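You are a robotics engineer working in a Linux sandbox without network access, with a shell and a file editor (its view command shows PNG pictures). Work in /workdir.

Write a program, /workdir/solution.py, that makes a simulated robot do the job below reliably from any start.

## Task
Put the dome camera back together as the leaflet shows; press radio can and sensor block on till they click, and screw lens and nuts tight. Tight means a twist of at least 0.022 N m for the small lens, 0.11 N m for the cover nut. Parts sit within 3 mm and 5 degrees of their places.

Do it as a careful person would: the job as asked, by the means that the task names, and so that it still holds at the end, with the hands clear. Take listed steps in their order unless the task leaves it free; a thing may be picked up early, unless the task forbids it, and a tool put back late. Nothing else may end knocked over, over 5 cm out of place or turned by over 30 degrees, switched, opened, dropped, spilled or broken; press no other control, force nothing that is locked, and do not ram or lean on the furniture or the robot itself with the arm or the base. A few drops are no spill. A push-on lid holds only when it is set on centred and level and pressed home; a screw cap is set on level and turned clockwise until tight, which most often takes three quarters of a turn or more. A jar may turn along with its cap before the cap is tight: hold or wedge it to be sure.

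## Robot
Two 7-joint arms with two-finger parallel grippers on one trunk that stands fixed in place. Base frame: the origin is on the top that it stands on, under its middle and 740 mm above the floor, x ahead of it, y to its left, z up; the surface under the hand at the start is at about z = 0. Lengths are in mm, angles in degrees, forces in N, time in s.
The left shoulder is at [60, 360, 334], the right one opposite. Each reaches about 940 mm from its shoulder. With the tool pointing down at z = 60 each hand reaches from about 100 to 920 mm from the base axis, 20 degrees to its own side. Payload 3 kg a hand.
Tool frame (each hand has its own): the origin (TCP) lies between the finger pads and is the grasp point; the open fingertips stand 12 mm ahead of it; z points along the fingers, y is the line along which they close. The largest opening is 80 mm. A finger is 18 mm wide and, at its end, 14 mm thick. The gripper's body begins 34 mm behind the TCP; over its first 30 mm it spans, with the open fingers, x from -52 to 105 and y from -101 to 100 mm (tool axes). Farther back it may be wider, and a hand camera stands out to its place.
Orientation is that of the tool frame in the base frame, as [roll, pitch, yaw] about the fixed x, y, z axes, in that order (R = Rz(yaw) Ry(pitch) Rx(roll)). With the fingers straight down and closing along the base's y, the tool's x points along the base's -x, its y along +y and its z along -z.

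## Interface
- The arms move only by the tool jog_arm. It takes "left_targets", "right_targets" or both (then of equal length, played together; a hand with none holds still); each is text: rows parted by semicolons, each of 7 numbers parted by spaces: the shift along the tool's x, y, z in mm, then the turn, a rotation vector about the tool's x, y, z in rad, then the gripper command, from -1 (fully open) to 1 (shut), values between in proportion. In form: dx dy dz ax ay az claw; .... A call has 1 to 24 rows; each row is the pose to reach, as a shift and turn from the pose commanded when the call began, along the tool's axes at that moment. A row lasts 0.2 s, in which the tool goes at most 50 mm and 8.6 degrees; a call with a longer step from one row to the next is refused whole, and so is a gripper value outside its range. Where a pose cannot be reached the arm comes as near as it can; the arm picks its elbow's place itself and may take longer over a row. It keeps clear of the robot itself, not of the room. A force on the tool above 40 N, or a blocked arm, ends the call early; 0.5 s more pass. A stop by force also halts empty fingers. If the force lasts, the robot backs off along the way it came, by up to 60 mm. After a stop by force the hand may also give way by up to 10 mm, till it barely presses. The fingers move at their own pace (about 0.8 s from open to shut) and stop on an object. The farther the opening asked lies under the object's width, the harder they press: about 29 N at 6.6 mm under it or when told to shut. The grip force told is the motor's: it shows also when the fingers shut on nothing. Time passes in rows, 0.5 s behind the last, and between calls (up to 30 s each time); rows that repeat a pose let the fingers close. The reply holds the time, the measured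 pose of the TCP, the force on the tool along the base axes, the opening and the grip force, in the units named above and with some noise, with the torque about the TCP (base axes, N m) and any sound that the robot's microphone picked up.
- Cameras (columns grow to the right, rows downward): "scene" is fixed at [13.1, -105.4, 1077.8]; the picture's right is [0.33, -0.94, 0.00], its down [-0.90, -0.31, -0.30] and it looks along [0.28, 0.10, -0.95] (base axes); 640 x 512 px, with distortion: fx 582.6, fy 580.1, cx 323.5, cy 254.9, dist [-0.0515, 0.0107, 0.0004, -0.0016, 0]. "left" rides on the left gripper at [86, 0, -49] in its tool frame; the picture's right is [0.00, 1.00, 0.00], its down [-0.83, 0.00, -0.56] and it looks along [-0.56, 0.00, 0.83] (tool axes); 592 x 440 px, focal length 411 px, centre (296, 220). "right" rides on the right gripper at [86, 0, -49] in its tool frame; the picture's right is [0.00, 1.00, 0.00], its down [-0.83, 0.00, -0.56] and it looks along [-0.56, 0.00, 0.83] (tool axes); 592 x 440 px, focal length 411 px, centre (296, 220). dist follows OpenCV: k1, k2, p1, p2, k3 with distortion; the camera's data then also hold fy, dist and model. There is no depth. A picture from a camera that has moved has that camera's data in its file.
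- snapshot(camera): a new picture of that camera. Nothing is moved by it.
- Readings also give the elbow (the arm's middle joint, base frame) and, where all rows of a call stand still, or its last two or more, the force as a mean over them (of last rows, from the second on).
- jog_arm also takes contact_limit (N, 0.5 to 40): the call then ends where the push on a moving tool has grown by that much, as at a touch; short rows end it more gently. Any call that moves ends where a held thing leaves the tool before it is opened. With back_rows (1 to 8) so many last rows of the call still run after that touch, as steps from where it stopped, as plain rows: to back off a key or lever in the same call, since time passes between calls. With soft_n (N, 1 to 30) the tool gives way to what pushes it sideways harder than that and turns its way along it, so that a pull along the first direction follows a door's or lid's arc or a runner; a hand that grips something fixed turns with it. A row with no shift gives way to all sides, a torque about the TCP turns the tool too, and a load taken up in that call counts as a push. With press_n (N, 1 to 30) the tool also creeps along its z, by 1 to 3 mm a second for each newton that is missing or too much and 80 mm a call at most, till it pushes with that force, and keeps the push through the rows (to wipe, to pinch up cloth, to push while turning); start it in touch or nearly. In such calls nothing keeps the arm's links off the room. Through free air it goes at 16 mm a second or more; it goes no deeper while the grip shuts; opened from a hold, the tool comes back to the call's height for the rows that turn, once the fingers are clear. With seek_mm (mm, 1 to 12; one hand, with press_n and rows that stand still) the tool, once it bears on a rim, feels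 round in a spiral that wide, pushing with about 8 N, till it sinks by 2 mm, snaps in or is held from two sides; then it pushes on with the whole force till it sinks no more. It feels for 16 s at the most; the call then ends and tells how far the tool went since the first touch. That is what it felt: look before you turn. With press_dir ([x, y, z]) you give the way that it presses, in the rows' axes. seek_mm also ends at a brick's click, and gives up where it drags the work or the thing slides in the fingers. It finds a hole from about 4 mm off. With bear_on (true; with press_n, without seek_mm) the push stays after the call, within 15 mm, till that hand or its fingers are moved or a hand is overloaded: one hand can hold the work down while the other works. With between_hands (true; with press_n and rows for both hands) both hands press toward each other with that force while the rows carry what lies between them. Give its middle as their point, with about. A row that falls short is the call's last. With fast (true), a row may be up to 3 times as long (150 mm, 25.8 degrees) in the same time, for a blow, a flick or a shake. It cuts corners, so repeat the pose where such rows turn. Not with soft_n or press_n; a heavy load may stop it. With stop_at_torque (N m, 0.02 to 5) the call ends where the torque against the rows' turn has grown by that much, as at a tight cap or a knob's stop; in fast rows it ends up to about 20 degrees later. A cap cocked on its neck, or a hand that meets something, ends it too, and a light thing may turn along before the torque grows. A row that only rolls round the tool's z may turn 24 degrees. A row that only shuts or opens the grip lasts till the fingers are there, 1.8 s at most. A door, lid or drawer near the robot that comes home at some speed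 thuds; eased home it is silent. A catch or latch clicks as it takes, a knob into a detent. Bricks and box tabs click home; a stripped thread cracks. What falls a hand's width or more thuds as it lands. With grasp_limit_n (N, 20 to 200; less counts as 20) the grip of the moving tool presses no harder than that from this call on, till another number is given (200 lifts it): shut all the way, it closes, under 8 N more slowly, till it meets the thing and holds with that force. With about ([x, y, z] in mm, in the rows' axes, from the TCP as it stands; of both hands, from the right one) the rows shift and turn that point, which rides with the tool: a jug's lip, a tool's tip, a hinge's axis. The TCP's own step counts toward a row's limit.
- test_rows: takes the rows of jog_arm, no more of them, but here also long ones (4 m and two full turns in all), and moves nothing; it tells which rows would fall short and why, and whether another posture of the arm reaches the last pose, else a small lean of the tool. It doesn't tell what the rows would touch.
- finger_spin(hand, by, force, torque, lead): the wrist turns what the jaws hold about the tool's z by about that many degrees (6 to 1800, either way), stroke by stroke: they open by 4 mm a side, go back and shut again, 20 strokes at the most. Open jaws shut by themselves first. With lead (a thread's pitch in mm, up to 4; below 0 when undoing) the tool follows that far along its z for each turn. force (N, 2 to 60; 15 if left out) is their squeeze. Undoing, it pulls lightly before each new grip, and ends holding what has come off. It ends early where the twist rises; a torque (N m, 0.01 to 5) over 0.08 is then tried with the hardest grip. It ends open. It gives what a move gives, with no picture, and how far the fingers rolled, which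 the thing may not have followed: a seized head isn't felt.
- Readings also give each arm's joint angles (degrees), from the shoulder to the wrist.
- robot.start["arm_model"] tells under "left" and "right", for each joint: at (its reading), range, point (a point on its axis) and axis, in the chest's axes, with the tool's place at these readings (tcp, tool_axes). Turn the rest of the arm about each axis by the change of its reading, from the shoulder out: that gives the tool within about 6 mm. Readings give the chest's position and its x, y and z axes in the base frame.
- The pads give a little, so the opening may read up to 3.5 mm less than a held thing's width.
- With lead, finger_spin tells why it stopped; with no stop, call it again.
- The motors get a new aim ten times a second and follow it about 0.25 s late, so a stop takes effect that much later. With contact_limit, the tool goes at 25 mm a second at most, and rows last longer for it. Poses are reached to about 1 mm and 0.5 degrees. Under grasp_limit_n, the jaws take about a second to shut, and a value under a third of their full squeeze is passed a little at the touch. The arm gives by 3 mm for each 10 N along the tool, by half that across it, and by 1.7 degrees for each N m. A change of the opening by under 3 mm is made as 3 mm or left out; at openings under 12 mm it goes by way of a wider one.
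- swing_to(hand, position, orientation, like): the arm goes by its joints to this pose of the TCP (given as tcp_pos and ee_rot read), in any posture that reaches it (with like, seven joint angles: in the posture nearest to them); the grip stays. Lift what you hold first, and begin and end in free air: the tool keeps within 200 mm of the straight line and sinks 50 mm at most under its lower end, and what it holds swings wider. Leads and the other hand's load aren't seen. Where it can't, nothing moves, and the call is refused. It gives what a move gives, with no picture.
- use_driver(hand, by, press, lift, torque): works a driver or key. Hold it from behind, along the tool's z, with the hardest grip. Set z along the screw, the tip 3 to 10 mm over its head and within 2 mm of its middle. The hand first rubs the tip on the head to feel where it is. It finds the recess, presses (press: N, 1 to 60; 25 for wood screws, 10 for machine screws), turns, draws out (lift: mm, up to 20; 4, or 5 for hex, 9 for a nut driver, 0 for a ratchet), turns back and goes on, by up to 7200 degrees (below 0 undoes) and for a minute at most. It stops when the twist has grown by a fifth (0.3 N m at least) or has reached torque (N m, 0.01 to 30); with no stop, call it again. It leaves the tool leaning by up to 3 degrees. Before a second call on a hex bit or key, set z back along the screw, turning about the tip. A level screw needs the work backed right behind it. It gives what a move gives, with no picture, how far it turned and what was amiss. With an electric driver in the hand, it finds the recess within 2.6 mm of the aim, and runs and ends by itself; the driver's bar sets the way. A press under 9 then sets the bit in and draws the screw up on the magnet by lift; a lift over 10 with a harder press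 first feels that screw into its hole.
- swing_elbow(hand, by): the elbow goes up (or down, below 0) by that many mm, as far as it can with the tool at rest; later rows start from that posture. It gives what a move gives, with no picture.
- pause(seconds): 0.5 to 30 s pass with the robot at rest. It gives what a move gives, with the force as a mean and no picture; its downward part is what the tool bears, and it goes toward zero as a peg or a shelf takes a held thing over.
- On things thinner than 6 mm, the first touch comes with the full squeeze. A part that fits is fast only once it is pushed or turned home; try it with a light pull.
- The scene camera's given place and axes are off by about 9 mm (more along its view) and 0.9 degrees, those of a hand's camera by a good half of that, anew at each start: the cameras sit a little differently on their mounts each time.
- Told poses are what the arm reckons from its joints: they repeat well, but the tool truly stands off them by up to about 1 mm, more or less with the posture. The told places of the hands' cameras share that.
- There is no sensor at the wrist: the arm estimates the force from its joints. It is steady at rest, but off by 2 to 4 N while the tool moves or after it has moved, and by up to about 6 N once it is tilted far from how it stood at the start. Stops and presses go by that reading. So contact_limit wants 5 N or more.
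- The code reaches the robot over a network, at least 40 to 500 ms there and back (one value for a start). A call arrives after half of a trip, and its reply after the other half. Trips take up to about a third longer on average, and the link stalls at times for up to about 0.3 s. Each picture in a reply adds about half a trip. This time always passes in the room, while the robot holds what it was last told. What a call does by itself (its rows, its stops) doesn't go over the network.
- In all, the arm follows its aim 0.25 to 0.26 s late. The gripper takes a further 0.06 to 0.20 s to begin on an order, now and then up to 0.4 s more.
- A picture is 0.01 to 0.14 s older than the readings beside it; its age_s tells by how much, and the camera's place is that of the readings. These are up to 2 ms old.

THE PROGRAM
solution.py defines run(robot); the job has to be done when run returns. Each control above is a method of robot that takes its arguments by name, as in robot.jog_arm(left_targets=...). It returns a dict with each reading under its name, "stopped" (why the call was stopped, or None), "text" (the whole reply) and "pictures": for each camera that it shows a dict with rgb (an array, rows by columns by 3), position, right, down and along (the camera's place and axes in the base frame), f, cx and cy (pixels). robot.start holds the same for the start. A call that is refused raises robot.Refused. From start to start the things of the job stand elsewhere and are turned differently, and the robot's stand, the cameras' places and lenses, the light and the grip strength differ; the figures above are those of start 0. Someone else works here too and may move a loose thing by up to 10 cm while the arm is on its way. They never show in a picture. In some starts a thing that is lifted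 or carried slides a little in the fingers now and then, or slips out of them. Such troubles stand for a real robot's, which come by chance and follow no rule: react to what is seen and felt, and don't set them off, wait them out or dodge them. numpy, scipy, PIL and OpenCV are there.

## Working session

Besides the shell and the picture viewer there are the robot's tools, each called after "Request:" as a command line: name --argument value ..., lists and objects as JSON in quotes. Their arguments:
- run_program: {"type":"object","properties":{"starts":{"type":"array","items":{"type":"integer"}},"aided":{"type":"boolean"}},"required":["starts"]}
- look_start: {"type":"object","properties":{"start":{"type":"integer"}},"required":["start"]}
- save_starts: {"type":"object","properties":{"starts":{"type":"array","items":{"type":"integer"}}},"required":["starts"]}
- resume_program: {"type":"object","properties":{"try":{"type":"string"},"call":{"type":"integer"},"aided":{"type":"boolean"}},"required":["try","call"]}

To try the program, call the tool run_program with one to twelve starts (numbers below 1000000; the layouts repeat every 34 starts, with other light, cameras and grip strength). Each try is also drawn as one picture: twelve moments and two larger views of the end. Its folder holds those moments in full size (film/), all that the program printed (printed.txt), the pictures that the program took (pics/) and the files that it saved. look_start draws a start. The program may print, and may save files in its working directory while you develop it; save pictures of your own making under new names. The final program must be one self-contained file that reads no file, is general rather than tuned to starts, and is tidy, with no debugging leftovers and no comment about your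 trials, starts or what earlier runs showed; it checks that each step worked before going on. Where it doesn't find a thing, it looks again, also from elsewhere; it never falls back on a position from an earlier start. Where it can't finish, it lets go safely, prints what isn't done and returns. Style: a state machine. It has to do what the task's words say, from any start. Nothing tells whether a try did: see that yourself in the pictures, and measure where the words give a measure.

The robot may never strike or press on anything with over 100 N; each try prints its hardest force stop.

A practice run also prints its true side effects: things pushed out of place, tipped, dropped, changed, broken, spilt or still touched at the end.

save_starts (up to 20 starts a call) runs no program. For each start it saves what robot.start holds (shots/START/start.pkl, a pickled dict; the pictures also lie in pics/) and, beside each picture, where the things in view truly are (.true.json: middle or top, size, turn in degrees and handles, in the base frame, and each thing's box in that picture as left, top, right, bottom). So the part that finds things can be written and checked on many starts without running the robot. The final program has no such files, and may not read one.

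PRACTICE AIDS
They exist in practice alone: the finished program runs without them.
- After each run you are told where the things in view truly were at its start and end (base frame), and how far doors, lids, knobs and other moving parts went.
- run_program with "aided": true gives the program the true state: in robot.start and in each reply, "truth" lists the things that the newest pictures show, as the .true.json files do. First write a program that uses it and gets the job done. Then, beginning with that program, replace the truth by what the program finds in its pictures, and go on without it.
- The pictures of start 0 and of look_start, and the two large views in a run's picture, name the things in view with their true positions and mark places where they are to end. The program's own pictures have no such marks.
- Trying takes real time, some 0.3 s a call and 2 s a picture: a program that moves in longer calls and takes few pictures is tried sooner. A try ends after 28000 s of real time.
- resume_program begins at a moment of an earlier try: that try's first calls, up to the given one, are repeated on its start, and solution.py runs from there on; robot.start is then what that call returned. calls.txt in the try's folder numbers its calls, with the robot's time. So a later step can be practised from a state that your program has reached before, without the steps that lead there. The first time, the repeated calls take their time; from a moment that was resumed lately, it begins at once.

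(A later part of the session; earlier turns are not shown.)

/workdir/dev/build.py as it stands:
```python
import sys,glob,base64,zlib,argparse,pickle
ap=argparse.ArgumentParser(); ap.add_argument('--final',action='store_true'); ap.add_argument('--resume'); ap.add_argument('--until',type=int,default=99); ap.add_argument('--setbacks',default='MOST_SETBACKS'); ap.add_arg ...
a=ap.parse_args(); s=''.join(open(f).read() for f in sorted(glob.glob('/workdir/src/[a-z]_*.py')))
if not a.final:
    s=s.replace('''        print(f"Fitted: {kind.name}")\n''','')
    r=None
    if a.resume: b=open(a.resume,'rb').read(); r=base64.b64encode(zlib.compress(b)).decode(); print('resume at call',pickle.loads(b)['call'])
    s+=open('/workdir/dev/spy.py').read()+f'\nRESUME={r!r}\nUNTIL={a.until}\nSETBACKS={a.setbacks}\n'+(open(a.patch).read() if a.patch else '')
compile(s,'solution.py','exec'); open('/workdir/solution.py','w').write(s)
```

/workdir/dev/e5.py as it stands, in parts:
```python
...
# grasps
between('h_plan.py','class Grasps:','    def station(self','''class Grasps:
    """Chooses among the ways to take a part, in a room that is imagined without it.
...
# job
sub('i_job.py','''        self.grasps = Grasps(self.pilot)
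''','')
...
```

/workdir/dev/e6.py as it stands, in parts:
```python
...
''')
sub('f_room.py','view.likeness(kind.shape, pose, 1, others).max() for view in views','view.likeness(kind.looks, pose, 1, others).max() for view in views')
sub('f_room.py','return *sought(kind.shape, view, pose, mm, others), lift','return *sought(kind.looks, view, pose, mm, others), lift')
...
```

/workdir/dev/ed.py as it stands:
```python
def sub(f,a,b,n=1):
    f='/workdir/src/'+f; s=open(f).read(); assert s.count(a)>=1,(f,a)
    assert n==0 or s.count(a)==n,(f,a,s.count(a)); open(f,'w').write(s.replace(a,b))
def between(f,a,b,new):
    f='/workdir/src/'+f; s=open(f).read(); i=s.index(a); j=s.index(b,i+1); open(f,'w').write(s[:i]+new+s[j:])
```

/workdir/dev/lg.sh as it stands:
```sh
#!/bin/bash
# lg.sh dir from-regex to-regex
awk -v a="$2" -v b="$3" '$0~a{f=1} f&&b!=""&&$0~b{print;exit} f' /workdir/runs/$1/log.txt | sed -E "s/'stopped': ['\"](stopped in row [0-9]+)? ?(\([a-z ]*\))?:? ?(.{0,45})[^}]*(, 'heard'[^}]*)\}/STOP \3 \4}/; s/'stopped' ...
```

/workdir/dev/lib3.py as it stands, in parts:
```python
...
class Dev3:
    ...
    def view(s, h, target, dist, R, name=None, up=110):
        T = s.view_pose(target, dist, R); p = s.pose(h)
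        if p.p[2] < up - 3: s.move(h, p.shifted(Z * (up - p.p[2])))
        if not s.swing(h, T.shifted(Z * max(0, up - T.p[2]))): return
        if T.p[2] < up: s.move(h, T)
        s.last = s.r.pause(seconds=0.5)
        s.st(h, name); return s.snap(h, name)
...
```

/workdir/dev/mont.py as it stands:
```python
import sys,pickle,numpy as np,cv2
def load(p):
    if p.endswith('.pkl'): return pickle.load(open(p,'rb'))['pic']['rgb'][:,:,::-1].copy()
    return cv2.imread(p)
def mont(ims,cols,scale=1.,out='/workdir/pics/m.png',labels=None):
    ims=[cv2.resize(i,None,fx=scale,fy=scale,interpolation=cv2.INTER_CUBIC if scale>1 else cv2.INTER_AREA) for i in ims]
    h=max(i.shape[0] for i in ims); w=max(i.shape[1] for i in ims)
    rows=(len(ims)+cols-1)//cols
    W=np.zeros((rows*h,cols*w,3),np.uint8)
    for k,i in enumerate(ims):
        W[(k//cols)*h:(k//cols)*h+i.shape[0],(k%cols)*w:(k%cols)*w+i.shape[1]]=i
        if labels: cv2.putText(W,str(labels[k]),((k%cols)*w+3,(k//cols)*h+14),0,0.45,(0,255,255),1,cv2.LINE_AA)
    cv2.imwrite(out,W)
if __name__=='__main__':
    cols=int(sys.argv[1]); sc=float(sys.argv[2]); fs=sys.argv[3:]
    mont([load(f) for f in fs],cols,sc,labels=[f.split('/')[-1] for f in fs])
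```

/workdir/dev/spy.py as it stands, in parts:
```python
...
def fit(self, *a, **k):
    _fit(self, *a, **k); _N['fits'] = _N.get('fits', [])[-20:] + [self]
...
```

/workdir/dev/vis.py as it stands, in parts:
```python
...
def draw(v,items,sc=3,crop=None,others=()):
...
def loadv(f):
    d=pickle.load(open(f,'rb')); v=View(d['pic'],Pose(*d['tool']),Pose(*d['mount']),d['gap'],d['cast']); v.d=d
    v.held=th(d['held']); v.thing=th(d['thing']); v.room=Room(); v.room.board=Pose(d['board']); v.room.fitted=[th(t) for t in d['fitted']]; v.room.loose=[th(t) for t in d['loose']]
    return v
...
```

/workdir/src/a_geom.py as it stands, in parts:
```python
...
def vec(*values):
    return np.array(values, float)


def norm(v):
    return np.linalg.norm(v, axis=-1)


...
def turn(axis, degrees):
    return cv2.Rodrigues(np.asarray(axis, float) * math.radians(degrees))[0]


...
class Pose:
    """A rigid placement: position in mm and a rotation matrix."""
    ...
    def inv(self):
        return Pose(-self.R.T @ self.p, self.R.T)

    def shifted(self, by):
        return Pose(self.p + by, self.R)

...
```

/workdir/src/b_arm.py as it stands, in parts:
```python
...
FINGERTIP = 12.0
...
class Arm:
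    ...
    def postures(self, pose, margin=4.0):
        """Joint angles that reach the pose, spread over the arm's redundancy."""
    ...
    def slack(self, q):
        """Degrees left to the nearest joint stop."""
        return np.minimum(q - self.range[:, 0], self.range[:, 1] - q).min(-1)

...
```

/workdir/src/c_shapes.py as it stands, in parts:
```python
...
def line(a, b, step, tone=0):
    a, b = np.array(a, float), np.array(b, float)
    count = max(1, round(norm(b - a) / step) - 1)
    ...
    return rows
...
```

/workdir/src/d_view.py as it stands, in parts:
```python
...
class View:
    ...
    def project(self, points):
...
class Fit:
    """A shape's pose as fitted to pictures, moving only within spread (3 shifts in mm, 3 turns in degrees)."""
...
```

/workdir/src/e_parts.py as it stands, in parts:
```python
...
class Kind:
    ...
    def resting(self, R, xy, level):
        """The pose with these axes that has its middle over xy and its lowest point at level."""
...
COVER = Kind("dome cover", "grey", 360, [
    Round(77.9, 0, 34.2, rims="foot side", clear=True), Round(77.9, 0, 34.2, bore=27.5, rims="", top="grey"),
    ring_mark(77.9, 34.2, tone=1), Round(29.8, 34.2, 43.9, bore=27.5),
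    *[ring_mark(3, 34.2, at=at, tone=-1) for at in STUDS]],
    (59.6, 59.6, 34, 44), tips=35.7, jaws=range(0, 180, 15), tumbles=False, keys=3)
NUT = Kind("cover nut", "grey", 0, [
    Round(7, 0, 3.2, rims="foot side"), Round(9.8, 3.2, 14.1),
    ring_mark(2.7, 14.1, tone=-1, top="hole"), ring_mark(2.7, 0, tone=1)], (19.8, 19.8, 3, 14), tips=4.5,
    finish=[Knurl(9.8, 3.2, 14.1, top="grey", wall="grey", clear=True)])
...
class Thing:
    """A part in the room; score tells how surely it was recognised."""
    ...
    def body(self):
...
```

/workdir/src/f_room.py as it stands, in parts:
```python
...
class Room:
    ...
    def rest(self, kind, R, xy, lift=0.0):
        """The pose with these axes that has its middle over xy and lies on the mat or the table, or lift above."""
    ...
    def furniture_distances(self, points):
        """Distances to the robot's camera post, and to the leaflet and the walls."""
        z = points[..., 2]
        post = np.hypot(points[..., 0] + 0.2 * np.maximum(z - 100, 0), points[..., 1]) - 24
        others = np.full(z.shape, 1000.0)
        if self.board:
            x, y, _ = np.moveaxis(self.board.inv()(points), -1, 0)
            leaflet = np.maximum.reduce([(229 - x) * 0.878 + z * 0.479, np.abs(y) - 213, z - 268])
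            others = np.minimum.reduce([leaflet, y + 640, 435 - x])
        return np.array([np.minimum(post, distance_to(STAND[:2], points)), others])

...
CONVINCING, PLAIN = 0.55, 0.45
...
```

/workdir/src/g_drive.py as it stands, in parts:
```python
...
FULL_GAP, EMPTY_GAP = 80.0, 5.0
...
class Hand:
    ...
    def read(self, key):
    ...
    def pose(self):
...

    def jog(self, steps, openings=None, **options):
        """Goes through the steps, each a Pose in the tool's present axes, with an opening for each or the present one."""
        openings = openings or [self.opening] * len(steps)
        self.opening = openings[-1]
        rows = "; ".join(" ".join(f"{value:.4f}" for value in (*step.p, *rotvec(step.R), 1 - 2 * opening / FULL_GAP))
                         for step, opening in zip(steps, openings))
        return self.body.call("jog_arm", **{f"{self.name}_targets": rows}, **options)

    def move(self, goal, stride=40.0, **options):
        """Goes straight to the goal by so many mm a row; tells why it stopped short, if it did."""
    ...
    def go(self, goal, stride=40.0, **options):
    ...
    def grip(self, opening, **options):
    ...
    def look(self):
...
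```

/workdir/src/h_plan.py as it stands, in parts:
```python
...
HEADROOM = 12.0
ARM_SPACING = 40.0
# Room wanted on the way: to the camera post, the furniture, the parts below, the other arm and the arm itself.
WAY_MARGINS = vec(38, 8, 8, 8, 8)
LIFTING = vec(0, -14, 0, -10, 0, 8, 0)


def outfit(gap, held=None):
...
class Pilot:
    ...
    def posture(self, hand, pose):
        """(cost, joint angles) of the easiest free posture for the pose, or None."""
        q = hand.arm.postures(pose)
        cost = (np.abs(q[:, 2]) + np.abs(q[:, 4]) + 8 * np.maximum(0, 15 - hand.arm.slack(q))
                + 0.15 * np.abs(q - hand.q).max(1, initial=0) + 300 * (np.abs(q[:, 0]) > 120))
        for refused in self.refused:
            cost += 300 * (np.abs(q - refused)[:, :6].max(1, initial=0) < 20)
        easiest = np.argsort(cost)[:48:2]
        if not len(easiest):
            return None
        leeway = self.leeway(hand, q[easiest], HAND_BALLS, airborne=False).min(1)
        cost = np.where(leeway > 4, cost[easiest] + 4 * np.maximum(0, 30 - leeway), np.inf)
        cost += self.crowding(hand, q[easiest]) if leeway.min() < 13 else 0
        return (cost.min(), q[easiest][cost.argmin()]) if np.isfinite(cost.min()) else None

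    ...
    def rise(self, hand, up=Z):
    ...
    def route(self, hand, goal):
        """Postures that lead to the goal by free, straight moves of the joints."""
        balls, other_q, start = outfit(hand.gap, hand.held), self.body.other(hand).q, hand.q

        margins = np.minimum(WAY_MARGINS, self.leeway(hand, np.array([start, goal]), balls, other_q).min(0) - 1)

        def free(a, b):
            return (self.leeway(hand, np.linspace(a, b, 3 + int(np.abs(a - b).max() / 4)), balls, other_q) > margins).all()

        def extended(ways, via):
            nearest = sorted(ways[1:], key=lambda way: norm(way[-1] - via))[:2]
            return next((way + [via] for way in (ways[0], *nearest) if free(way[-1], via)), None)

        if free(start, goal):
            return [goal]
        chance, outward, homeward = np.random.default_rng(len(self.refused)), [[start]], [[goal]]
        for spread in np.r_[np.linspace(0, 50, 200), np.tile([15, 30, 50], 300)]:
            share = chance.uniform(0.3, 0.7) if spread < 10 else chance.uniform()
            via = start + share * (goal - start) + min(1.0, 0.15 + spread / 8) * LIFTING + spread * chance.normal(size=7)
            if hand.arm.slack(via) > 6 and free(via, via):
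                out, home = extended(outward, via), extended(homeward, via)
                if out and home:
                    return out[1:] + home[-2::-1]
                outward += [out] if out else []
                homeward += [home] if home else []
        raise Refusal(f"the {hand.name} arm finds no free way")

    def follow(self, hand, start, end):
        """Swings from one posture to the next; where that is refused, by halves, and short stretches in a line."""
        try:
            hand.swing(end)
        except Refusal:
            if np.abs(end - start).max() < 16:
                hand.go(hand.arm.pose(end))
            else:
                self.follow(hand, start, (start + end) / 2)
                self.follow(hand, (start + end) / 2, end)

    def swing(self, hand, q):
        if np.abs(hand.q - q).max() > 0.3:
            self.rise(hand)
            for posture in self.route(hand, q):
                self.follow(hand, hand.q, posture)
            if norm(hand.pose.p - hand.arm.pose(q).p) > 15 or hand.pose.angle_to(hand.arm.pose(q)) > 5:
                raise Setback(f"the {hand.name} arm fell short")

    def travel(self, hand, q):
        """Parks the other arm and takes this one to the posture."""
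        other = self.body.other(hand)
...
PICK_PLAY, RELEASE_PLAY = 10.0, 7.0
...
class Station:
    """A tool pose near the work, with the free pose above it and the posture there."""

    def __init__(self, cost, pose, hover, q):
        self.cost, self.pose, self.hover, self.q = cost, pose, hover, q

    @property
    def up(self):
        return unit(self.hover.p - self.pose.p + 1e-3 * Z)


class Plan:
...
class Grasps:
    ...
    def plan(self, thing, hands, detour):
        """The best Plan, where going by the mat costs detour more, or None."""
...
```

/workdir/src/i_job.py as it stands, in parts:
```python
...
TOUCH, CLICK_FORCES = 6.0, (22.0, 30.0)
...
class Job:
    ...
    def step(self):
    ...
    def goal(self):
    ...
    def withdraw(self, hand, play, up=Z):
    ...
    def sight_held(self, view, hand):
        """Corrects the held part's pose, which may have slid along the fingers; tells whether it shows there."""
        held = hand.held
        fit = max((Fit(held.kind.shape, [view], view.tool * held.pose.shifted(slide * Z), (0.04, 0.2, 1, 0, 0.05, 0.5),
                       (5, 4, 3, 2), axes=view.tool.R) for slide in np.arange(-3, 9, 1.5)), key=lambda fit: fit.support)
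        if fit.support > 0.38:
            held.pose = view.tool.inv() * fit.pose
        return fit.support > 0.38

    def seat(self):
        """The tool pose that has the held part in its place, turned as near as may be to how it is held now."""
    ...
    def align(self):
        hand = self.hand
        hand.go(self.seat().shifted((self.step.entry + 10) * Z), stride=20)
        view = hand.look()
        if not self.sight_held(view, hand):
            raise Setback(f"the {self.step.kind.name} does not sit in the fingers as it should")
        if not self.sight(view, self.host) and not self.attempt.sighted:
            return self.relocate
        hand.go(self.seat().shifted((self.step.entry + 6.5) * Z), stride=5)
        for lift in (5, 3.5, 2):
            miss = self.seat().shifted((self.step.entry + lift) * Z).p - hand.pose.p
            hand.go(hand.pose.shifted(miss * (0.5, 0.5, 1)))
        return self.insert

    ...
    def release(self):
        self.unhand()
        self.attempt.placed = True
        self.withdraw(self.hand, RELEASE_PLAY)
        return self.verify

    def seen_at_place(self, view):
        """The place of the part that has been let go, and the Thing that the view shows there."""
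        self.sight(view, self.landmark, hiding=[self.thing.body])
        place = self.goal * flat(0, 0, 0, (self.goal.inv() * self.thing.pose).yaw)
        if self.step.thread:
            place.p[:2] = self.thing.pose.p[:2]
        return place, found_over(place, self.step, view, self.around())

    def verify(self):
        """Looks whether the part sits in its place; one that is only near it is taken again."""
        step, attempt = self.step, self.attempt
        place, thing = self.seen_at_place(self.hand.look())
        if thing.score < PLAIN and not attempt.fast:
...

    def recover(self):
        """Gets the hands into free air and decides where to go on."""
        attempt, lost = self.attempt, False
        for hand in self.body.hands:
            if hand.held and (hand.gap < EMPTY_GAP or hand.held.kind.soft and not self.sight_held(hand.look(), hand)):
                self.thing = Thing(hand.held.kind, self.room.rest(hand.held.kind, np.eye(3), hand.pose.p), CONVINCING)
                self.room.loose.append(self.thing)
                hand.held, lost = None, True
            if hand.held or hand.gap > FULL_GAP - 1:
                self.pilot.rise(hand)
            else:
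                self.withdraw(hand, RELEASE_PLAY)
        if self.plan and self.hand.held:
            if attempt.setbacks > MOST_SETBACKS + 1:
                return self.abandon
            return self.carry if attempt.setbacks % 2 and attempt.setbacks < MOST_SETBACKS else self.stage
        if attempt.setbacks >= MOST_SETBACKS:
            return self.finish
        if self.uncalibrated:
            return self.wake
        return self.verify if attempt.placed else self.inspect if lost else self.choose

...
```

```bash
cd /workdir/dev; cat > /tmp/e.py <<'E'
from ed import *
sub('f_room.py','np.minimum.reduce([leaflet, y + 640, 435 - x])','np.minimum.reduce([leaflet, y + 590, 720 - y, 400 - x])')
sub('f_room.py','"""Distances to the robot\'s camera post, and to the leaflet and the walls."""','"""Distances to the robot\'s camera post, and to the leaflet and a wide berth along the walls."""')
sub('h_plan.py','''ARM_SPACING = 40.0
''','''ARM_SPACING = 40.0
# The shoulder turns no farther outward than this.
OUTMOST = -80.0
''')
sub('h_plan.py','''        q = hand.arm.postures(pose)
        cost = (''','''        q = hand.arm.postures(pose)
        q = q[q[:, 0] > OUTMOST]
        cost = (''')
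sub('h_plan.py','300 * (np.abs(q[:, 0]) > 120)','300 * (q[:, 0] > 120)')
sub('h_plan.py','''if hand.arm.slack(via) > 6 and free(via, via):''','''if hand.arm.slack(via) > 6 and via[0] > OUTMOST and free(via, via):''')
between('h_plan.py','''    def follow(self''','''            if norm(hand.pose.p - hand.arm.pose(q).p) > 15''','''    def follow(self, hand, start, end):
        """Swings from one posture to the next; where that is refused, by halves, and short stretches in a line."""
        try:
            hand.swing(end)
        except Refusal:
            if np.abs(end - start).max() < 16:
                hand.go(hand.arm.pose(end))
            else:
                self.follow(hand, start, (start + end) / 2)
                self.follow(hand, (start + end) / 2, end)

    def swing(self, hand, q):
        """Takes the arm to the posture; a roundabout way goes in short legs, so that the robot keeps to it."""
        if np.abs(hand.q - q).max() > 0.3:
            self.rise(hand)
            way = [hand.q, *self.route(hand, q)]
            for start, end in zip(way, way[1:]):
                legs = math.ceil(np.abs(end - start)[:6].max() / LONGEST_LEG + 0.01) if len(way) > 2 else 1
                for posture in np.linspace(start, end, legs + 1)[1:]:
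                    self.follow(hand, hand.q, posture)
''')
sub('h_plan.py','''LIFTING = vec(0, -14, 0, -10, 0, 8, 0)
''','''LIFTING = vec(0, -14, 0, -10, 0, 8, 0)
LONGEST_LEG = 45.0
''')
# hood
sub('i_job.py','''        if not self.sight_held(view, hand):
            raise''','''        if not (self.sight_held(view, hand) or hand.held.kind.soft and hand.pinching):
            raise''')
sub('g_drive.py','''    def jog(self, steps''','''    @property
    def pinching(self):
        return self.read("gripper_force") > 0.3

    def jog(self, steps''')
sub('i_job.py','''        fit = max((Fit(held.kind.shape''','''        fit = max((Fit(held.kind.shape''')
sub('i_job.py','''        if fit.support > 0.38:
            held.pose = view.tool.inv() * fit.pose
        return fit.support > 0.38
''','''        seen = fit.support > (0.3 if held.kind.soft else 0.38)
        if seen:
            held.pose = view.tool.inv() * fit.pose
        return seen
''')
sub('i_job.py','''        self.withdraw(self.hand, RELEASE_PLAY)
        return self.verify
''','''        self.withdraw(self.hand, RELEASE_PLAY)
        return self.tamp if self.step.kind.soft else self.verify

    def tamp(self):
        """Pushes a soft ring home with the fingertips, since its light grip lets it slide or cock."""
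        hand, kind, above = self.hand, self.step.kind, self.hand.pose
        home = Pose(self.goal.p + (kind.height + FINGERTIP) * Z, above.R)
        hand.grip(kind.section[0] - 6)
        hand.move(home.shifted(-1.2 * Z), stride=1.8, contact_limit=TOUCH)
        if hand.pose.p[2] > home.p[2] + 1:
            hand.jog([Pose()] * 10, press_n=12)
        hand.go(above, stride=5)
        hand.grip(FULL_GAP)
        return self.verify
''')
between('i_job.py','''    def recover(self):''','''            if hand.held or hand.gap > FULL_GAP - 1:''','''    def holding(self, hand):
        """Whether the fingers still have their part; a soft one may be felt or seen."""
        return hand.gap > EMPTY_GAP and (not hand.held.kind.soft or hand.pinching or self.sight_held(hand.look(), hand))

    def recover(self):
        """Gets the hands into free air and decides where to go on."""
        attempt, lost = self.attempt, False
        for hand in self.body.hands:
            if hand.held and not self.holding(hand):
                self.thing = Thing(hand.held.kind, self.room.rest(hand.held.kind, np.eye(3), hand.pose.p), CONVINCING)
                attempt.placed = self.wanted and norm((hand.pose.p - self.goal.p)[:2]) < 25
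                self.room.loose += [] if attempt.placed else [self.thing]
                hand.held, lost = None, True
''')
E
PYTHONPATH=. python3 /tmp/e.py; python3 build.py; grep -n "def found_over" -A26 ../src/f_room.py
```

```text
250:def found_over(place, step, view, others):
251-    """The Thing that the view shows at the step's place, or else stuck on its way down to there."""
252-    def merit(thing):
253-        return thing.score - 0.15 * norm((thing.pose.p - place.p)[:2]) - 0.005 * (thing.pose.p - place.p)[2]
254-
255-    seated = slid(step.kind, [view], place, others)
256-    lifts = [] if merit(seated) > 0.5 and norm(seated.pose.p - place.p) < 1.3 else np.arange(2, step.entry + 2, 2.0)
257-    return max([seated] + [slid(step.kind, [view], place.shifted(lift * Z), others) for lift in lifts], key=merit)
258-
259-
260-def spot_things(view, kinds, room):
261-    """All that may be a loose part of these kinds in the view."""
262-    found, others = [], [thing.body for thing in room.fitted]
263-    for kind in kinds:
264-        spots = view.on_level(hue_peaks(kind, view), MAT_TOP + kind.height / 2)
265-        spots = spots[room.open_ground(spots) & view.shows(spots, others, border=8)]
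266-        for spot in spots[:8 if kind.hue == "grey" else 4]:
267-            poses = guesses(kind, view, spot, room, 2 + kind.radius / 2, others, fallen=kind.tumbles and kind.radius < 21)
268-            thing = max((slid(kind, [view], pose, others) for pose in poses), key=lambda thing: credit(thing, room))
269-            found.append(Thing(kind, thing.pose, credit(thing, room) * apartness(thing, view, others)))
270-    return found
271-
272-
273-def sifted(things, wanted):
274-    """The surest things that do not overlap, large and coloured ones first; beyond those wanted, only very sure ones."""
275-    def rank(thing):
276-        return thing.score + 0.3 * (thing.kind.hue != "grey") + min(thing.score, CONVINCING) * min(thing.kind.radius / 25, 1)
```

```bash
cd /workdir/dev; cat > /tmp/e.py <<'E'
from ed import *
between('i_job.py','''            if hand.held and not self.holding(hand):''','''            if hand.held or hand.gap > FULL_GAP - 1:''','''            if hand.held and not self.holding(hand):
                attempt.placed = self.plan.direct and norm((hand.pose.p - self.goal.p)[:2]) < 25
                fallen = self.seat() * hand.held.pose if attempt.placed else self.room.rest(hand.held.kind, np.eye(3), hand.pose.p)
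                self.thing, hand.held, lost = Thing(hand.held.kind, fallen, CONVINCING), None, True
                self.room.loose += [] if attempt.placed else [self.thing]
''')
E
PYTHONPATH=. python3 /tmp/e.py; python3 build.py; cd ..; W=200 bash dev/lg.sh 032_start44 "CHOOSE .clear bubble" "CARRY" | head -40;  W=200 bash dev/lg.sh 032_start53 "CHOOSE .desic" "CHOOSE .power" | grep -v "jog_a\|swing\|loose" | head -60
```

```text
CHOOSE [clear bubble] real 1243
INSPECT [clear bubble] real 1243
  #524 840.8 swing r  p[488.8 -89.1 143. ] F[0.4, 0.6, -0.3] g79.9/0.1 
  PIC v080
  identify clear bubble 1 [470.9  -99.72   8.  ] y-10.0 t0.0 1.24
  recognised True clear bubble [470.9  -99.72   8.  ] y-10.0 t0.0 1.24
  plan ('right', True, 21, 54, 8, ([470.9 , -99.72,  24.  ]), ([ 0.,  0., -1.]), 7, ([300.97,  45.25,  67.07]), ([ 0.,  0., -1.]))
APPROACH [clear bubble] real 1249
  #527 844.8 swing r  p[472.  -98.9  94.6] F[0.3, -0.4, -0.2] g79.9/0.1 
  PIC v081
  recognised True clear bubble [471.28 -99.54   8.02] y-10.0 t0.0 1.19
  plan ('right', True, 11, 54, 2, ([471.28, -99.54,  24.02]), ([ 0.,  0., -1.]), 4, ([300.97,  45.25,  67.07]), ([ 0.,  0., -1.]))
PICK [clear bubble] real 1253
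  #530 847.7 jog_a r  p[471.1 -99.7  94.4] F[0.3, -0.6, -0.1] g64.1/0.2 
  #531 849.1 jog_a r  p[472.1 -99.1  50.2] F[0.2, -0.1, 0.0] g64.1/0.1 
  #532 850.5 jog_a r {cl: 6.0} p[471.6 -99.6  43. ] F[0.2, 0.9, 0.4] g64.1/0.1 {STOP the force on the tool changed by as much as w}
  SETBACK the fingers met something beside the clear bubble
RECOVER [clear bubble] real 1261
  #533 853.3 jog_a r  p[471.6 -99.6  43.2] F[0.1, 0.9, 0.3] g64.1/0.0 
  #534 854.5 jog_a r  p[471.8 -99.4  55.9] F[-0.3, 1.0, 0.6] g64.1/0.0 
  #535 855.3 jog_a r  p[471.7 -99.7  94.7] F[0.0, 0.3, 0.0] g64.1/0.0 
  #536 856.2 jog_a r  p[471.3 -99.9  94.4] F[0.0, 0.5, -0.2] g79.9/0.1 
CHOOSE [clear bubble] real 1267
INSPECT [clear bubble] real 1267
  #537 858.0 swing r  p[488.7 -89.2 143.1] F[-0.3, 0.9, -0.3] g79.9/0.2 
  PIC v082
  identify clear bubble 1 [453.4  -94.18   8.  ] y-0.0 t0.0 0.02
  recognised False clear bubble [453.4  -94.18   8.  ] y-0.0 t0.0 0.02
SEARCH [clear bubble] real 1271
  #540 861.1 swing r  p[502.3 -69.4 249.3] F[0.0, 0.4, -0.2] g79.9/0.0 
  PIC v083
  loose [('clebub', 448, -40, 0, np.float64(1.31)), ('domcov', 404, -295, 0, 1.13), ('covnut', 264, -144, 0, 1.01), ('covnut', 230, -301, 0, 1.01), ('covnut', 92, -153, 0, 1.0)]
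CHOOSE [clear bubble] real 1276
INSPECT [clear bubble] real 1276
  #543 866.0 swing r  p[465.9 -29.2 143.4] F[-0.8, -1.3, -0.6] g79.9/0.0 
  PIC v084
  identify clear bubble 1 [448.05 -39.65   8.  ] y-10.0 t0.0 1.22
  recognised True clear bubble [448.05 -39.65   8.  ] y-10.0 t0.0 1.22
  plan ('right', True, 20, 54, 8, ([448.05, -39.65,  24.  ]), ([ 0.,  0., -1.]), 7, ([300.97,  45.25,  67.07]), ([ 0.,  0., -1.]))
APPROACH [clear bubble] real 1282
CHOOSE [desiccant block] real 363
INSPECT [desiccant block] real 363
  PIC v025
  identify desiccant block 1 [172.16 -93.83   0.  ] y61.7 t0.0 1.24
  recognised True desiccant block [172.16 -93.83   0.  ] y61.7 t0.0 1.24
  plan ('left', False, 108, np.float64(30.0), 54, ([167.43, -91.29,  16.06]), ([-0.36,  0.19, -0.91]), 24, ([434.09,   3.39,  24.06]), ([-0.35,  0.2 , -0.91]))
APPROACH [desiccant block] real 371
  PIC v026
  recognised True desiccant block [172.13 -93.42   0.  ] y62.0 t0.0 1.19
  plan ('left', False, 107, np.float64(30.0), 61, ([165.82, -90.06,  15.7 ]), ([-0.18,  0.1 , -0.98]), 25, ([444.92,  -2.87,  23.7 ]), ([ 0.18, -0.1 , -0.98]))
PICK [desiccant block] real 378
   via [ 59.  15.  14. 134.  11.  42. -64.] from [ 68.  19.   4. 131.  20.  50.  28.] to [  51.   16.   22.  139.    4.   35. -138.]
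CARRY [desiccant block] real 391
   via [ 51.  16.   6. 138.   1.  23. -53.] from [  48.   16.   26.  139.    3.   35. -137.] to [ 54.  19. -10. 139.  -0.  11.  15.]
  SETBACK the left arm was stopped: stopped (left hand): the held thing left the tool; the commanded pose is now the measured one
RECOVER [desiccant block] real 392
INSPECT [desiccant block] real 395
  PIC v027
  identify desiccant block 1 [171.15 -71.71  17.41] y-18.5 t87.1 0.26
  recognised False desiccant block [171.15 -71.71  17.41] y-18.5 t87.1 0.26
SEARCH [desiccant block] real 402
  PIC v028
CHOOSE [desiccant block] real 415
INSPECT [desiccant block] real 415
  PIC v029
  identify desiccant block 1 [144.71 -74.81   0.  ] y71.5 t0.0 1.18
  recognised True desiccant block [144.71 -74.81   0.  ] y71.5 t0.0 1.18
  plan ('left', False, 130, np.float64(30.0), 66, ([143.7 , -74.48,  15.43]), ([-0.2 ,  0.07, -0.98]), 50, ([439.66,   0.17,  23.43]), ([ 0.18, -0.1 , -0.98]))
APPROACH [desiccant block] real 430
   via [ 54.  14.  21. 135.   4.  43. -57.] from [ 66.  18.  10. 129.   4.  54.  14.] to [  43.   15.   33.  144.    4.   30. -127.]
  PIC v030
  recognised True desiccant block [144.13 -74.63   0.02] y71.3 t0.0 1.25
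  plan ('left', False, 136, np.float64(30.0), 52, ([144.52, -74.76,  15.14]), ([-0.2 ,  0.07, -0.98]), 70, ([438.39,   0.91,  23.12]), ([ 0.18, -0.1 , -0.98]))
PICK [desiccant block] real 438
  SETBACK the fingers met something beside the desiccant block
RECOVER [desiccant block] real 452
CHOOSE [desiccant block] real 459
INSPECT [desiccant block] real 459
  PIC v031
  identify desiccant block 1 [144.59 -74.79  -0.  ] y71.8 t0.0 1.24
  recognised True desiccant block [144.59 -74.79  -0.  ] y71.8 t0.0 1.24
  plan ('left', False, 194, np.float64(27.0), 31, ([144.57, -74.34,  16.05]), ([-0.01,  0.41, -0.91]), 43, ([438.97,   0.31,  24.05]), ([ 0.2 , -0.35, -0.91]))
APPROACH [desiccant block] real 472
   via [  79.   11.   -0.  138.   -2.   40. -145.] from [  77.    8.   -0.  148.    0.   24. -104.] to [  80.   19.   -0.  131.   -4.   54. -185.]
  PIC v032
  recognised True desiccant block [144.61 -74.09   0.01] y71.6 t0.0 1.18
  plan ('left', False, 195, np.float64(27.0), 20, ([144.6 , -73.64,  16.06]), ([-0.01,  0.41, -0.91]), 55, ([438.97,   0.31,  24.05]), ([ 0.2 , -0.35, -0.91]))
PICK [desiccant block] real 485
CARRY [desiccant block] real 497
   via [  54.   16.   12.  134.   -4.   35. -126.] from [  75.   18.    5.  131.   -6.   55. -184.] to [ 16.  22.  25. 146.  -0.  -8. -22.]
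SET_DOWN [desiccant block] real 505
  PIC v033
   bare True
INSPECT [desiccant block] real 517
  PIC v034
  identify desiccant block 1 [436.61   4.93   8.  ] y120.0 t0.0 1.24
  recognised True desiccant block [436.61   4.93   8.  ] y120.0 t0.0 1.24
  plan ('right', False, 74, np.float64(30.0), 25, ([436.96,   5.13,  23.12]), ([-0.18, -0.1 , -0.98]), 35, ([439.14,   0.7 ,  23.12]), ([-0.21, -0.  , -0.98]))
APPROACH [desiccant block] real 527
  PIC v035
```

```bash
cd /workdir/dev; python3 build.py --resume ../runs/032_start53/state11.pkl --setbacks 4
```

```text
resume at call 635
```

Request:
resume_program --try "032_start53" --call 635 --aided true

```text
start 53: the program ran to its end; ended at 2953 s after 994 calls; force stops 0; side effects: none; picture: runs/034_start53/film.png
truly, at the start (base frame, mm): power board middle [177.0, 191.0, 12.0], turned -7.0 degrees; desiccant block middle [173.0, -94.0, 6.0], turned -28.0 degrees; small loudspeaker middle [382.0, 58.0, 14.0], turned -31.0 degrees; brass spacer middle [250.0, 176.0, 18.0], turned 6.0 degrees; brass spacer middle [170.0, -19.0, 6.0], turned -86.0 degrees; brass spacer middle [250.0, 294.0, 18.0], turned 36.0 degrees; camera mainboard middle [339.0, 200.0, 20.0], turned -90.0 degrees; infrared ring middle [245.0, -190.0, 18.0], turned -90.0 degrees; lens hood middle [310.0, -190.0, 13.0], turned -90.0 degrees; black liner middle [459.0, -203.0, 20.0], turned 97.0 degrees; clear bubble middle [467.0, -85.0, 27.0], turned -73.0 degrees; dome cover middle [436.0, -415.0, 30.0], turned -166.0 degrees; radio can middle [337.0, 93.0, 14.0], turned 140.0 degrees; sensor block middle [492.0, 64.0, 19.0], turned -49.0 degrees; small lens middle [440.0, 288.0, 17.0], turned 102.0 degrees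; cover nut middle [191.0, -147.0, 15.0], turned 52.0 degrees
truly, at the end (base frame, mm): infrared ring middle [300.0, -54.0, 56.0], turned -60.0 degrees; lens hood middle [301.0, -54.0, 63.0], turned -61.0 degrees; black liner middle [301.0, -55.0, 47.0], turned 112.0 degrees; clear bubble middle [301.0, -55.0, 70.0], turned -59.0 degrees; dome cover middle [301.0, -54.0, 44.0], turned -90.0 degrees; small lens middle [301.0, -54.0, 62.0], turned 24.0 degrees; cover nut middle [362.0, -54.0, 63.0], turned 31.0 degrees; cover nut middle [266.0, -4.0, 63.0], turned -26.0 degrees; cover nut middle [170.0, -342.0, 10.0], turned -91.0 degrees; dome base middle [301.0, -54.0, 38.0], turned -90.0 degrees; green kit board middle [355.0, -55.0, 10.0], turned -90.0 degrees
Setback in align dome cover : the dome cover does not sit in the fingers as it should
Setback in align dome cover : the dome cover does not sit in the fingers as it should
Setback in search cover nut : the cover nut is not in sight
Setback in unblock cover nut : no grasp fits the cover nut
Setback in search cover nut : the cover nut is not in sight
Setback in unblock cover nut : no grasp fits the cover nut
done 17, calls 1629, pics 211, clock 2953, real 4412
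```

```bash
cd /workdir; W=200 bash dev/lg.sh 034_start53 "RELEASE .lens hood" "CHOOSE" | head -30; grep "^[A-Z]" runs/034_start53/log.txt | awk '{t=$NF; if(t-p>60) print prev, t-p; p=t; prev=$0}' | head -40; grep -n "recognised True cover nut" runs/034_start53/log.txt | cut -c1-120
```

```text
RELEASE [lens hood] real 1365
  #660 1063.1 jog_a l  p[299.2 -55.2  74.2] F[-0.1, -0.7, 1.1] g33.9/0.1 
  #661 1064.2 jog_a l  p[299.1 -55.4  86.2] F[0.8, -1.0, 0.0] g33.9/0.1 
  #662 1065.0 jog_a l  p[299.  -54.9  94.3] F[0.2, -2.2, -0.3] g33.9/0.1 
  #663 1066.1 jog_a l  p[299.1 -55.   94.2] F[0.2, -2.3, -0.3] g80.0/0.0 
TAMP [lens hood] real 1372
  #664 1067.5 jog_a l  p[299.1 -55.   94.2] F[0.2, -2.3, -0.3] g22.0/0.2 
  #665 1069.8 jog_a l {cl: 6.0} p[299.6 -55.4  80.5] F[1.1, -1.6, 1.5] g22.0/0.2 
  #666 1071.0 jog_a l  p[298.9 -54.8  93. ] F[2.4, -0.8, -2.3] g22.0/0.0 
  #667 1072.3 jog_a l  p[299.  -54.9  92.9] F[2.4, -0.8, -2.3] g80.0/0.0 
VERIFY [lens hood] real 1381
  PIC v004
   sight mainboard d [ 0.15 -0.3 ] 0.0 sup 0.85 n280 at [299.39 -55.33  33.96] y0.0 t0.0
   found [-0.17  0.22  0.  ] y-0.0 t0.0 0.97 [([300.0, -55.0, 63.0], -60.0, 0, [59.0, 68.0])]
CHOOSE [black liner] real 1384
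 1314
SCREW [cover nut] real 1746 187
TIGHTEN [cover nut] real 1933 118
SCREW [cover nut] real 2237 343
TIGHTEN [cover nut] real 2580 142
282:  recognised True cover nut [ 189.95 -147.11    8.  ] y-0.0 t0.0 0.93
288:  recognised True cover nut [ 189.6  -147.09    7.99] y-0.0 t0.0 0.9
354:  recognised True cover nut [  31.64 -187.59   -0.  ] y-13.2 t0.0 1.1
361:  recognised True cover nut [  31.26 -186.82   -0.01] y-13.2 t0.0 0.71
400:  recognised True cover nut [438.92   1.98   8.  ] y-8.0 t0.0 0.87
406:  recognised True cover nut [438.8    2.02   8.  ] y-8.0 t0.0 0.75
1152:  recognised True cover nut [ 174.09 -340.7     8.71] y-101.3 t77.8 0.69
1159:  recognised True cover nut [ 172.82 -341.44    2.68] y-104.4 t80.4 0.63
1629:  recognised True cover nut [ 175.75 -342.16    9.7 ] y-128.7 t90.0 0.62
```

```bash
cd /workdir; sed -n '1140,1175p;1615,1640p' runs/034_start53/log.txt | grep -v "pause" | cut -c1-170; W=200 bash dev/lg.sh 034_start53 "PICK .dome cover" "STAGE" | head -30
```

```text
  loose []
  #1342 2382.3 swing r  p[ 297.6 -235.8  249.3] r[-179.9, -33.9, -135.0] F[0.1, -0.2, -1.2] T[-0.09, -0.01, 0.21] g79.5/0.0 
  PIC v138
  loose [('covnut', 169, -342, 90, np.float64(0.67))]
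CHOOSE [cover nut] real 3752
INSPECT [cover nut] real 3752
  #1345 2386.8 swing r  p[ 255.2 -342.2  185.2] r[179.8, -48.1, -179.8] F[0.9, 1.2, -2.0] T[-0.25, 0.23, 0.2] g79.5/0.1 
  PIC v139
  identify cover nut 1 [ 175.7  -343.74    9.8 ] y-87.3 t90.0 0.57
  identify cover nut 1 [ 174.09 -340.7     8.71] y-101.3 t77.8 0.69
  recognised True cover nut [ 174.09 -340.7     8.71] y-101.3 t77.8 0.69
  plan ('left', False, 1049, np.float64(25.9), 402, array([ 168.51, -338.14,   23.44]), array([-0.78,  0.07, -0.62]), 144, array([439.21,   1.22,  31.72]), array([ 0.  , 
APPROACH [cover nut] real 3766
  #1348 2401.3 swing r  p[ 275.6 -209.2  840.1] r[179.9, 35.1, -145.2] F[-0.9, -1.8, -0.6] T[0.03, -0.31, 0.17] g79.5/0.0 
  #1349 2405.1 swing l  p[ 224.6 -330.8  122.3] r[-158.9, -47.7, 147.1] F[2.1, 1.3, -0.7] T[-0.13, 0.08, 0.28] g79.5/0.0 
  PIC v140
  recognised True cover nut [ 172.82 -341.44    2.68] y-104.4 t80.4 0.63
  plan None
  plan None
UNBLOCK [cover nut] real 3781
  SETBACK no grasp fits the cover nut
RECOVER [cover nut] real 3781
  #1352 2411.7 jog_a l  p[ 224.4 -330.3  127.9] r[-158.8, -48.0, 147.0] F[1.5, 2.0, -0.5] T[-0.17, 0.14, 0.29] g79.5/0.2 
CHOOSE [cover nut] real 3783
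SEARCH [cover nut] real 3783
  #1353 2415.6 swing l  p[274.9 208.8 839.9] r[-179.9, 35.0, 145.3] F[0.1, -2.3, -1.6] T[0.08, -0.1, 0.04] g79.5/0.1 
  #1354 2418.3 swing r  p[ 264.1 -342.   231.9] r[179.9, -48.2, 179.9] F[0.9, 0.1, -0.9] T[-0.21, 0.11, 0.23] g79.5/0.0 
  PIC v141
  loose []
  #1357 2422.2 swing r  p[ 237.6 -345.9  231.8] r[179.9, -48.1, 180.0] F[-0.7, -0.8, -2.6] T[-0.03, 0.05, 0.05] g79.5/0.0 
  PIC v142
  recognised False cover nut [ 303.1  -184.79    8.37] y26.8 t83.1 0.4
SEARCH [cover nut] real 4394
  #1623 2945.4 swing l  p[274.7 208.2 840.7] r[-179.9, 35.0, 145.0] F[0.5, -2.4, -1.0] T[0.22, -0.1, 0.0] g79.5/0.0 
  #1624 2948.0 swing r  p[ 308.6 -255.3  249.5] r[180.0, -34.0, -165.0] F[-1.1, 0.9, -2.0] T[-0.26, -0.13, 0.17] g79.5/0.1 
  PIC v210
  loose [('covnut', 169, -342, 90, np.float64(0.6))]
CHOOSE [cover nut] real 4403
INSPECT [cover nut] real 4403
  #1627 2952.0 swing r  p[ 256.2 -342.7  184.9] r[179.7, -48.1, -179.8] F[0.1, 1.0, -2.0] T[-0.14, 0.02, 0.24] g79.5/0.1 
  PIC v211
  identify cover nut 1 [ 175.69 -342.15    9.5 ] y-104.8 t90.0 0.64
  identify cover nut 1 [ 175.75 -342.16    9.7 ] y-128.7 t90.0 0.62
  recognised True cover nut [ 175.75 -342.16    9.7 ] y-128.7 t90.0 0.62
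  plan None
UNBLOCK [cover nut] real 4412
  SETBACK no grasp fits the cover nut
PICK [dome cover] real 1522
  #739 1163.4 swing r  p[ 434.5 -415.1  114.2] F[-0.6, -0.4, -1.8] g80.0/0.0 
  #740 1165.4 jog_a r  p[ 435.2 -415.6  114.3] F[-1.2, -0.1, -0.7] g69.9/0.1 
  #741 1166.5 jog_a r  p[ 435.2 -415.5   81.9] F[-1.9, -1.2, -1.3] g69.9/0.1 
  #742 1168.1 jog_a r {cl: 6.0} p[ 435.6 -414.6   61.1] F[0.6, -0.2, 0.1] g69.9/0.0 
  #743 1169.2 jog_a r {cl: 6.0} p[ 434.5 -415.    55.8] F[-1.9, 0.3, -0.8] g69.9/0.1 
  #745 1171.7 jog_a r {'grasp_limit_n': 200} p[ 434.5 -415.1   55.7] F[-1.1, -2.1, -1.0] g59.2/40.8 
  #746 1172.9 jog_a r  p[ 435.1 -415.1   65.6] F[-1.4, -0.8, -3.8] g59.2/40.8 
  #747 1174.2 jog_a r  p[ 433.7 -414.7  152.6] F[0.2, -2.4, -3.0] g59.2/40.8 
CARRY [dome cover] real 1539
  #748 1176.4 swing r  p[297.9 -55.5 151.6] F[-1.7, -1.7, -2.7] g58.6/38.1 
ALIGN [dome cover] real 1542
  #749 1177.2 jog_a r  p[299.6 -56.2 147.9] F[-1.3, -0.3, -3.2] g58.6/38.8 
  PIC v016
   held False d [0. 0. 0.] sup 0.33 n511
  SETBACK the dome cover does not sit in the fingers as it should
RECOVER [dome cover] real 1545
  #752 1179.2 jog_a r  p[299.5 -56.1 152.1] F[-1.2, 0.2, -3.6] g58.6/39.0 
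CARRY [dome cover] real 1546
  #753 1179.9 swing r  p[298.4 -55.9 151.5] F[-0.4, -1.3, -4.2] g58.6/39.1 
ALIGN [dome cover] real 1547
  #754 1180.7 jog_a r  p[299.4 -56.3 148.1] F[0.3, -0.6, -3.9] g58.6/39.0 
  PIC v017
   held False d [0. 0. 0.] sup 0.34 n512
  SETBACK the dome cover does not sit in the fingers as it should
RECOVER [dome cover] real 1550
  #757 1182.7 jog_a r  p[299.2 -56.2 152.3] F[-0.8, -0.5, -3.8] g58.6/38.1 
STAGE [dome cover] real 1551
```

```bash
cd /workdir/dev; cat > t62.py <<'E'
from vis import *
v=loadv('../runs/034_start53/v016.pkl'); ims=[cv2.resize(draw(v,[(COVER.shape,v.tool*v.held.pose)],2),(592,440))]
for n in (139,140,211):
    v=loadv(f'../runs/034_start53/v{n:03d}.pkl')
    P=NUT.resting(turn(Z,-91)@turn(X,90),vec(170,-342,0),0)
    c=v.project(P(NUT.middle)[None])[0].astype(int)
    im=draw(v,[],3); im=cv2.copyMakeBorder(im,220,220,296,296,0)[3*c[1]:3*c[1]+440,3*c[0]:3*c[0]+592]; ims.append(im); print(c)
mont(ims,2)
E
python3 t62.py
```

```text
[298 231]
[299 277]
[298 230]
```

View /workdir/pics/m.png

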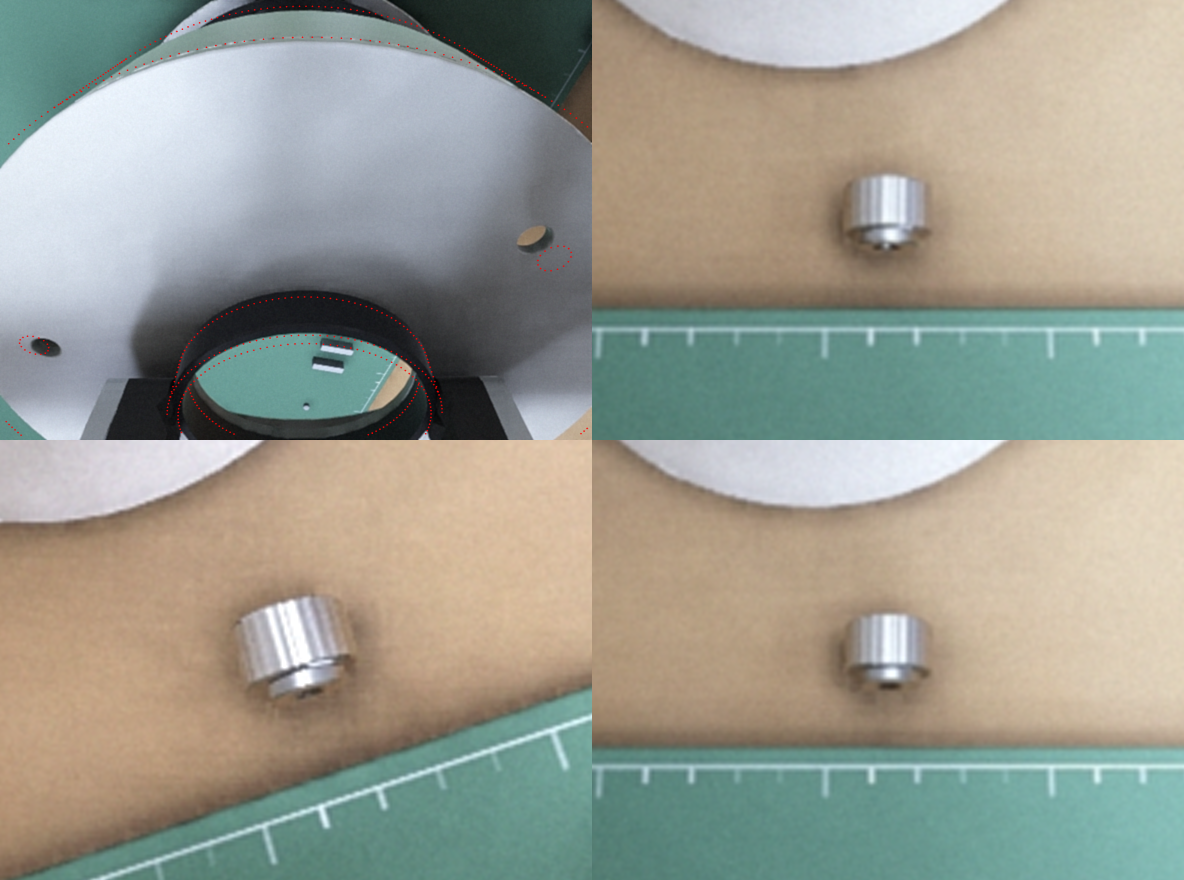

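```bash
cd /workdir; sed -n 165,250p src/f_room.py; sed -n 276,290p src/f_room.py; grep -n "class Knurl" -A22 src/c_shapes.py
```

```text
def guesses(kind, view, spot, room, reach, others, fallen=False, tilted=False):
    """Poses on the view's ray to the spot that match best: upright, or else also fallen over, or also tilted."""
    def tried(R, near, mm, lift=0.0):
        pose = room.rest(kind, R, near, lift)
        for _ in range(2):
            pose = room.rest(kind, R, view.on_level(view.project(near), pose(kind.middle)[2]), lift)
        return *sought(kind.looks, view, pose, mm, others), lift

    def best(options, count=1):
        return sorted(options, key=lambda option: -option[0])[:count]

    found = best((tried(R, spot, reach, lift) for R in kind.attitudes("upright") for lift in {0.0, kind.perch}),
                 4 if kind.symmetry == 360 else 1 + bool(kind.perch))
    if fallen:
        found += best((tried(R, spot, reach) for R in kind.attitudes("lying")), 4)
        found += best(tried(R, spot, reach) for R in kind.attitudes("inverted"))
    axes = [turn(Z, yaw) @ X for yaw in range(0, 360, 45)] + [Z, -Z]
    for option in [option for option in found if option[1].tilt < 135 and tilted]:
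        for angle in (24, 14, 10, 6):
            _, pose, lift = option
            option, = best([option] + [tried(turn(axis, angle) @ pose.R, pose(kind.middle), 4, lift) for axis in axes])
        found.append(option)
    return [pose for _, pose, _ in found]


def crossing(views, points):
    """The point nearest to the rays from each view through its point."""
    weights = [np.eye(3) - 0.999 * np.outer(ray, ray) for ray in (unit(p - v.camera.p) for v, p in zip(views, points))]
    return np.linalg.solve(sum(weights), sum(w @ p for w, p in zip(weights, points)))


def slid(kind, views, pose, others):
    """The Thing fitted to the views by sliding and turning it on its level."""
    return rated(kind, views, Fit(kind.shape, views, pose, (2, 2, 0.05, 0, 0, 6), (5, 3, 2), others).pose, others)


def levelled(kind, R):
    """The nearest axes in which the part rests on a face or, if it is round, on its side."""
    up = R[2]
    rest = up * (1, 1, 0) if not kind.symmetry and abs(up[2]) < 0.7 else up * (np.abs(up) == np.abs(up).max())
    return R @ Rotation.align_vectors([up], [unit(rest)])[0].as_matrix()


def refined(kind, views, pose, room, others):
    """Things near the pose as the views show them together: one fitted freely, and one set level if it nearly is."""
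    seen = [sought(kind.looks, view, pose, 7, others)[1].p for view in views]
    free = Fit(kind.shape, views, Pose(crossing(views, seen), pose.R), (2, 2, 2, 6, 6, 6), (5, 4, 3, 2, 2), others).pose
    things, R = [rated(kind, views, free, others)], levelled(kind, free.R)
    if free.angle_to(Pose(R=R)) < (15 if free.tilt < 45 else 22):
        level = min((room.rest(kind, R, free(kind.middle), lift) for lift in {0.0, kind.perch}),
                    key=lambda resting: abs(resting.p[2] - free.p[2]))
        things.append(slid(kind, views, level, others))
    return things


def credit(thing, room):
    """A Thing's score, lessened the less likely its attitude is where it lies."""
    tilt, over_edge = thing.pose.tilt, abs(MAT[0].distance_across(room.board.inv()(thing.middle)[:2])) < thing.kind.radius + 3
    if abs(wrap(tilt, 90)) < 0.01:
        return thing.score * (1.0, 0.95, 0.75)[round(tilt / 90)]
    return thing.score * (0.65 if tilt > 120 else 0.92 if over_edge and tilt > LEVEL_ENOUGH else 0.81)


def apartness(thing, view, others):
    """1 if bare ground shows round the Thing, as it does round a loose part, and down to 0 where little does."""
    hull = cv2.convexHull(np.float32(view.project(thing.pose(thing.kind.skin))))[:, 0]
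    rim = np.vstack([np.linspace(a, b, 1 + int(norm(b - a) / 2), endpoint=False) for a, b in zip(hull, np.roll(hull, -1, 0))])
    rim += (2 + 3.5 * view.f / norm(thing.middle - view.camera.p)) * unit(rim - view.project(thing.middle))
    ground = view.sample(rim, view.colours["ground"])[:, 0]
    return float(np.interp(np.where(view.shows(view.on_level(rim, MAT_TOP), others), ground, 0.65).mean(), (0.35, 0.65), (0, 1)))


def identify(kind, views, spot, room, reach, others=()):
    """The likeliest Thing of this kind near the spot, however it lies."""
    things = [thing for pose in guesses(kind, views[0], spot, room, reach, others, fallen=True, tilted=True)
              for thing in refined(kind, views, pose, room, others)]
    thing = max(things, key=lambda thing: credit(thing, room))
    if kind.keys:
        thing, = sorted(refined(kind, views, spun_to_keys(kind, views[0], thing.pose, others), room, others),
                        key=lambda thing: credit(thing, room))[-1:]
    return thing


def found_over(place, step, view, others):
        return thing.score + 0.3 * (thing.kind.hue != "grey") + min(thing.score, CONVINCING) * min(thing.kind.radius / 25, 1)

    kept = []
    for thing in sorted(things, key=rank, reverse=True):
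        apart = all(norm((thing.middle - other.middle)[:2]) > 0.7 * (thing.kind.radius + other.kind.radius) for other in kept)
        surplus = sum(other.kind is thing.kind for other in kept) >= wanted.count(thing.kind)
        if apart and thing.kind in wanted and thing.score > (0.75 if surplus else 0.39 if thing.kind.hue == "grey" else 0.3):
            kept.append(thing)
    return kept
101:class Knurl(Round):
102-    """A grooved wall of bright steel. It is grey only where it mirrors the room, not where it mirrors the ground."""
103-
104-    def edges(self, eye, step):
105-        return [line((x, y, self.z0), (x, y, self.z1), step) for x, y, _ in self.loop(1.0, 0, 1.5 * step)]
106-
107-    def patches(self, step, eye, up):
108-        top, wall = (points for _, points in super().patches(step / 2, eye, up))
109-        points, normals = np.vstack([top, wall]), np.vstack([np.tile(Z, (len(top), 1)), unit(wall * (1, 1, 0))])
110-        rays = unit(points - eye)
111-        return [("grey", points[(rays - 2 * dot(rays, normals)[:, None] * normals) @ up > 0.15])]
112-
113-
114-class Prism(Piece):
115-    """A prism over a convex outline (counter-clockwise)."""
116-
117-    def __init__(self, outline, z0, z1, **options):
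118-        super().__init__(z0, z1, **options)
119-        self.outline = np.array(outline, float)
120-        self.sides = list(zip(self.outline, np.roll(self.outline, -1, 0)))
121-        self.normals = unit(np.array([(b[1] - a[1], a[0] - b[0]) for a, b in self.sides]))
122-        self.offsets = dot(self.outline, self.normals)
123-
```

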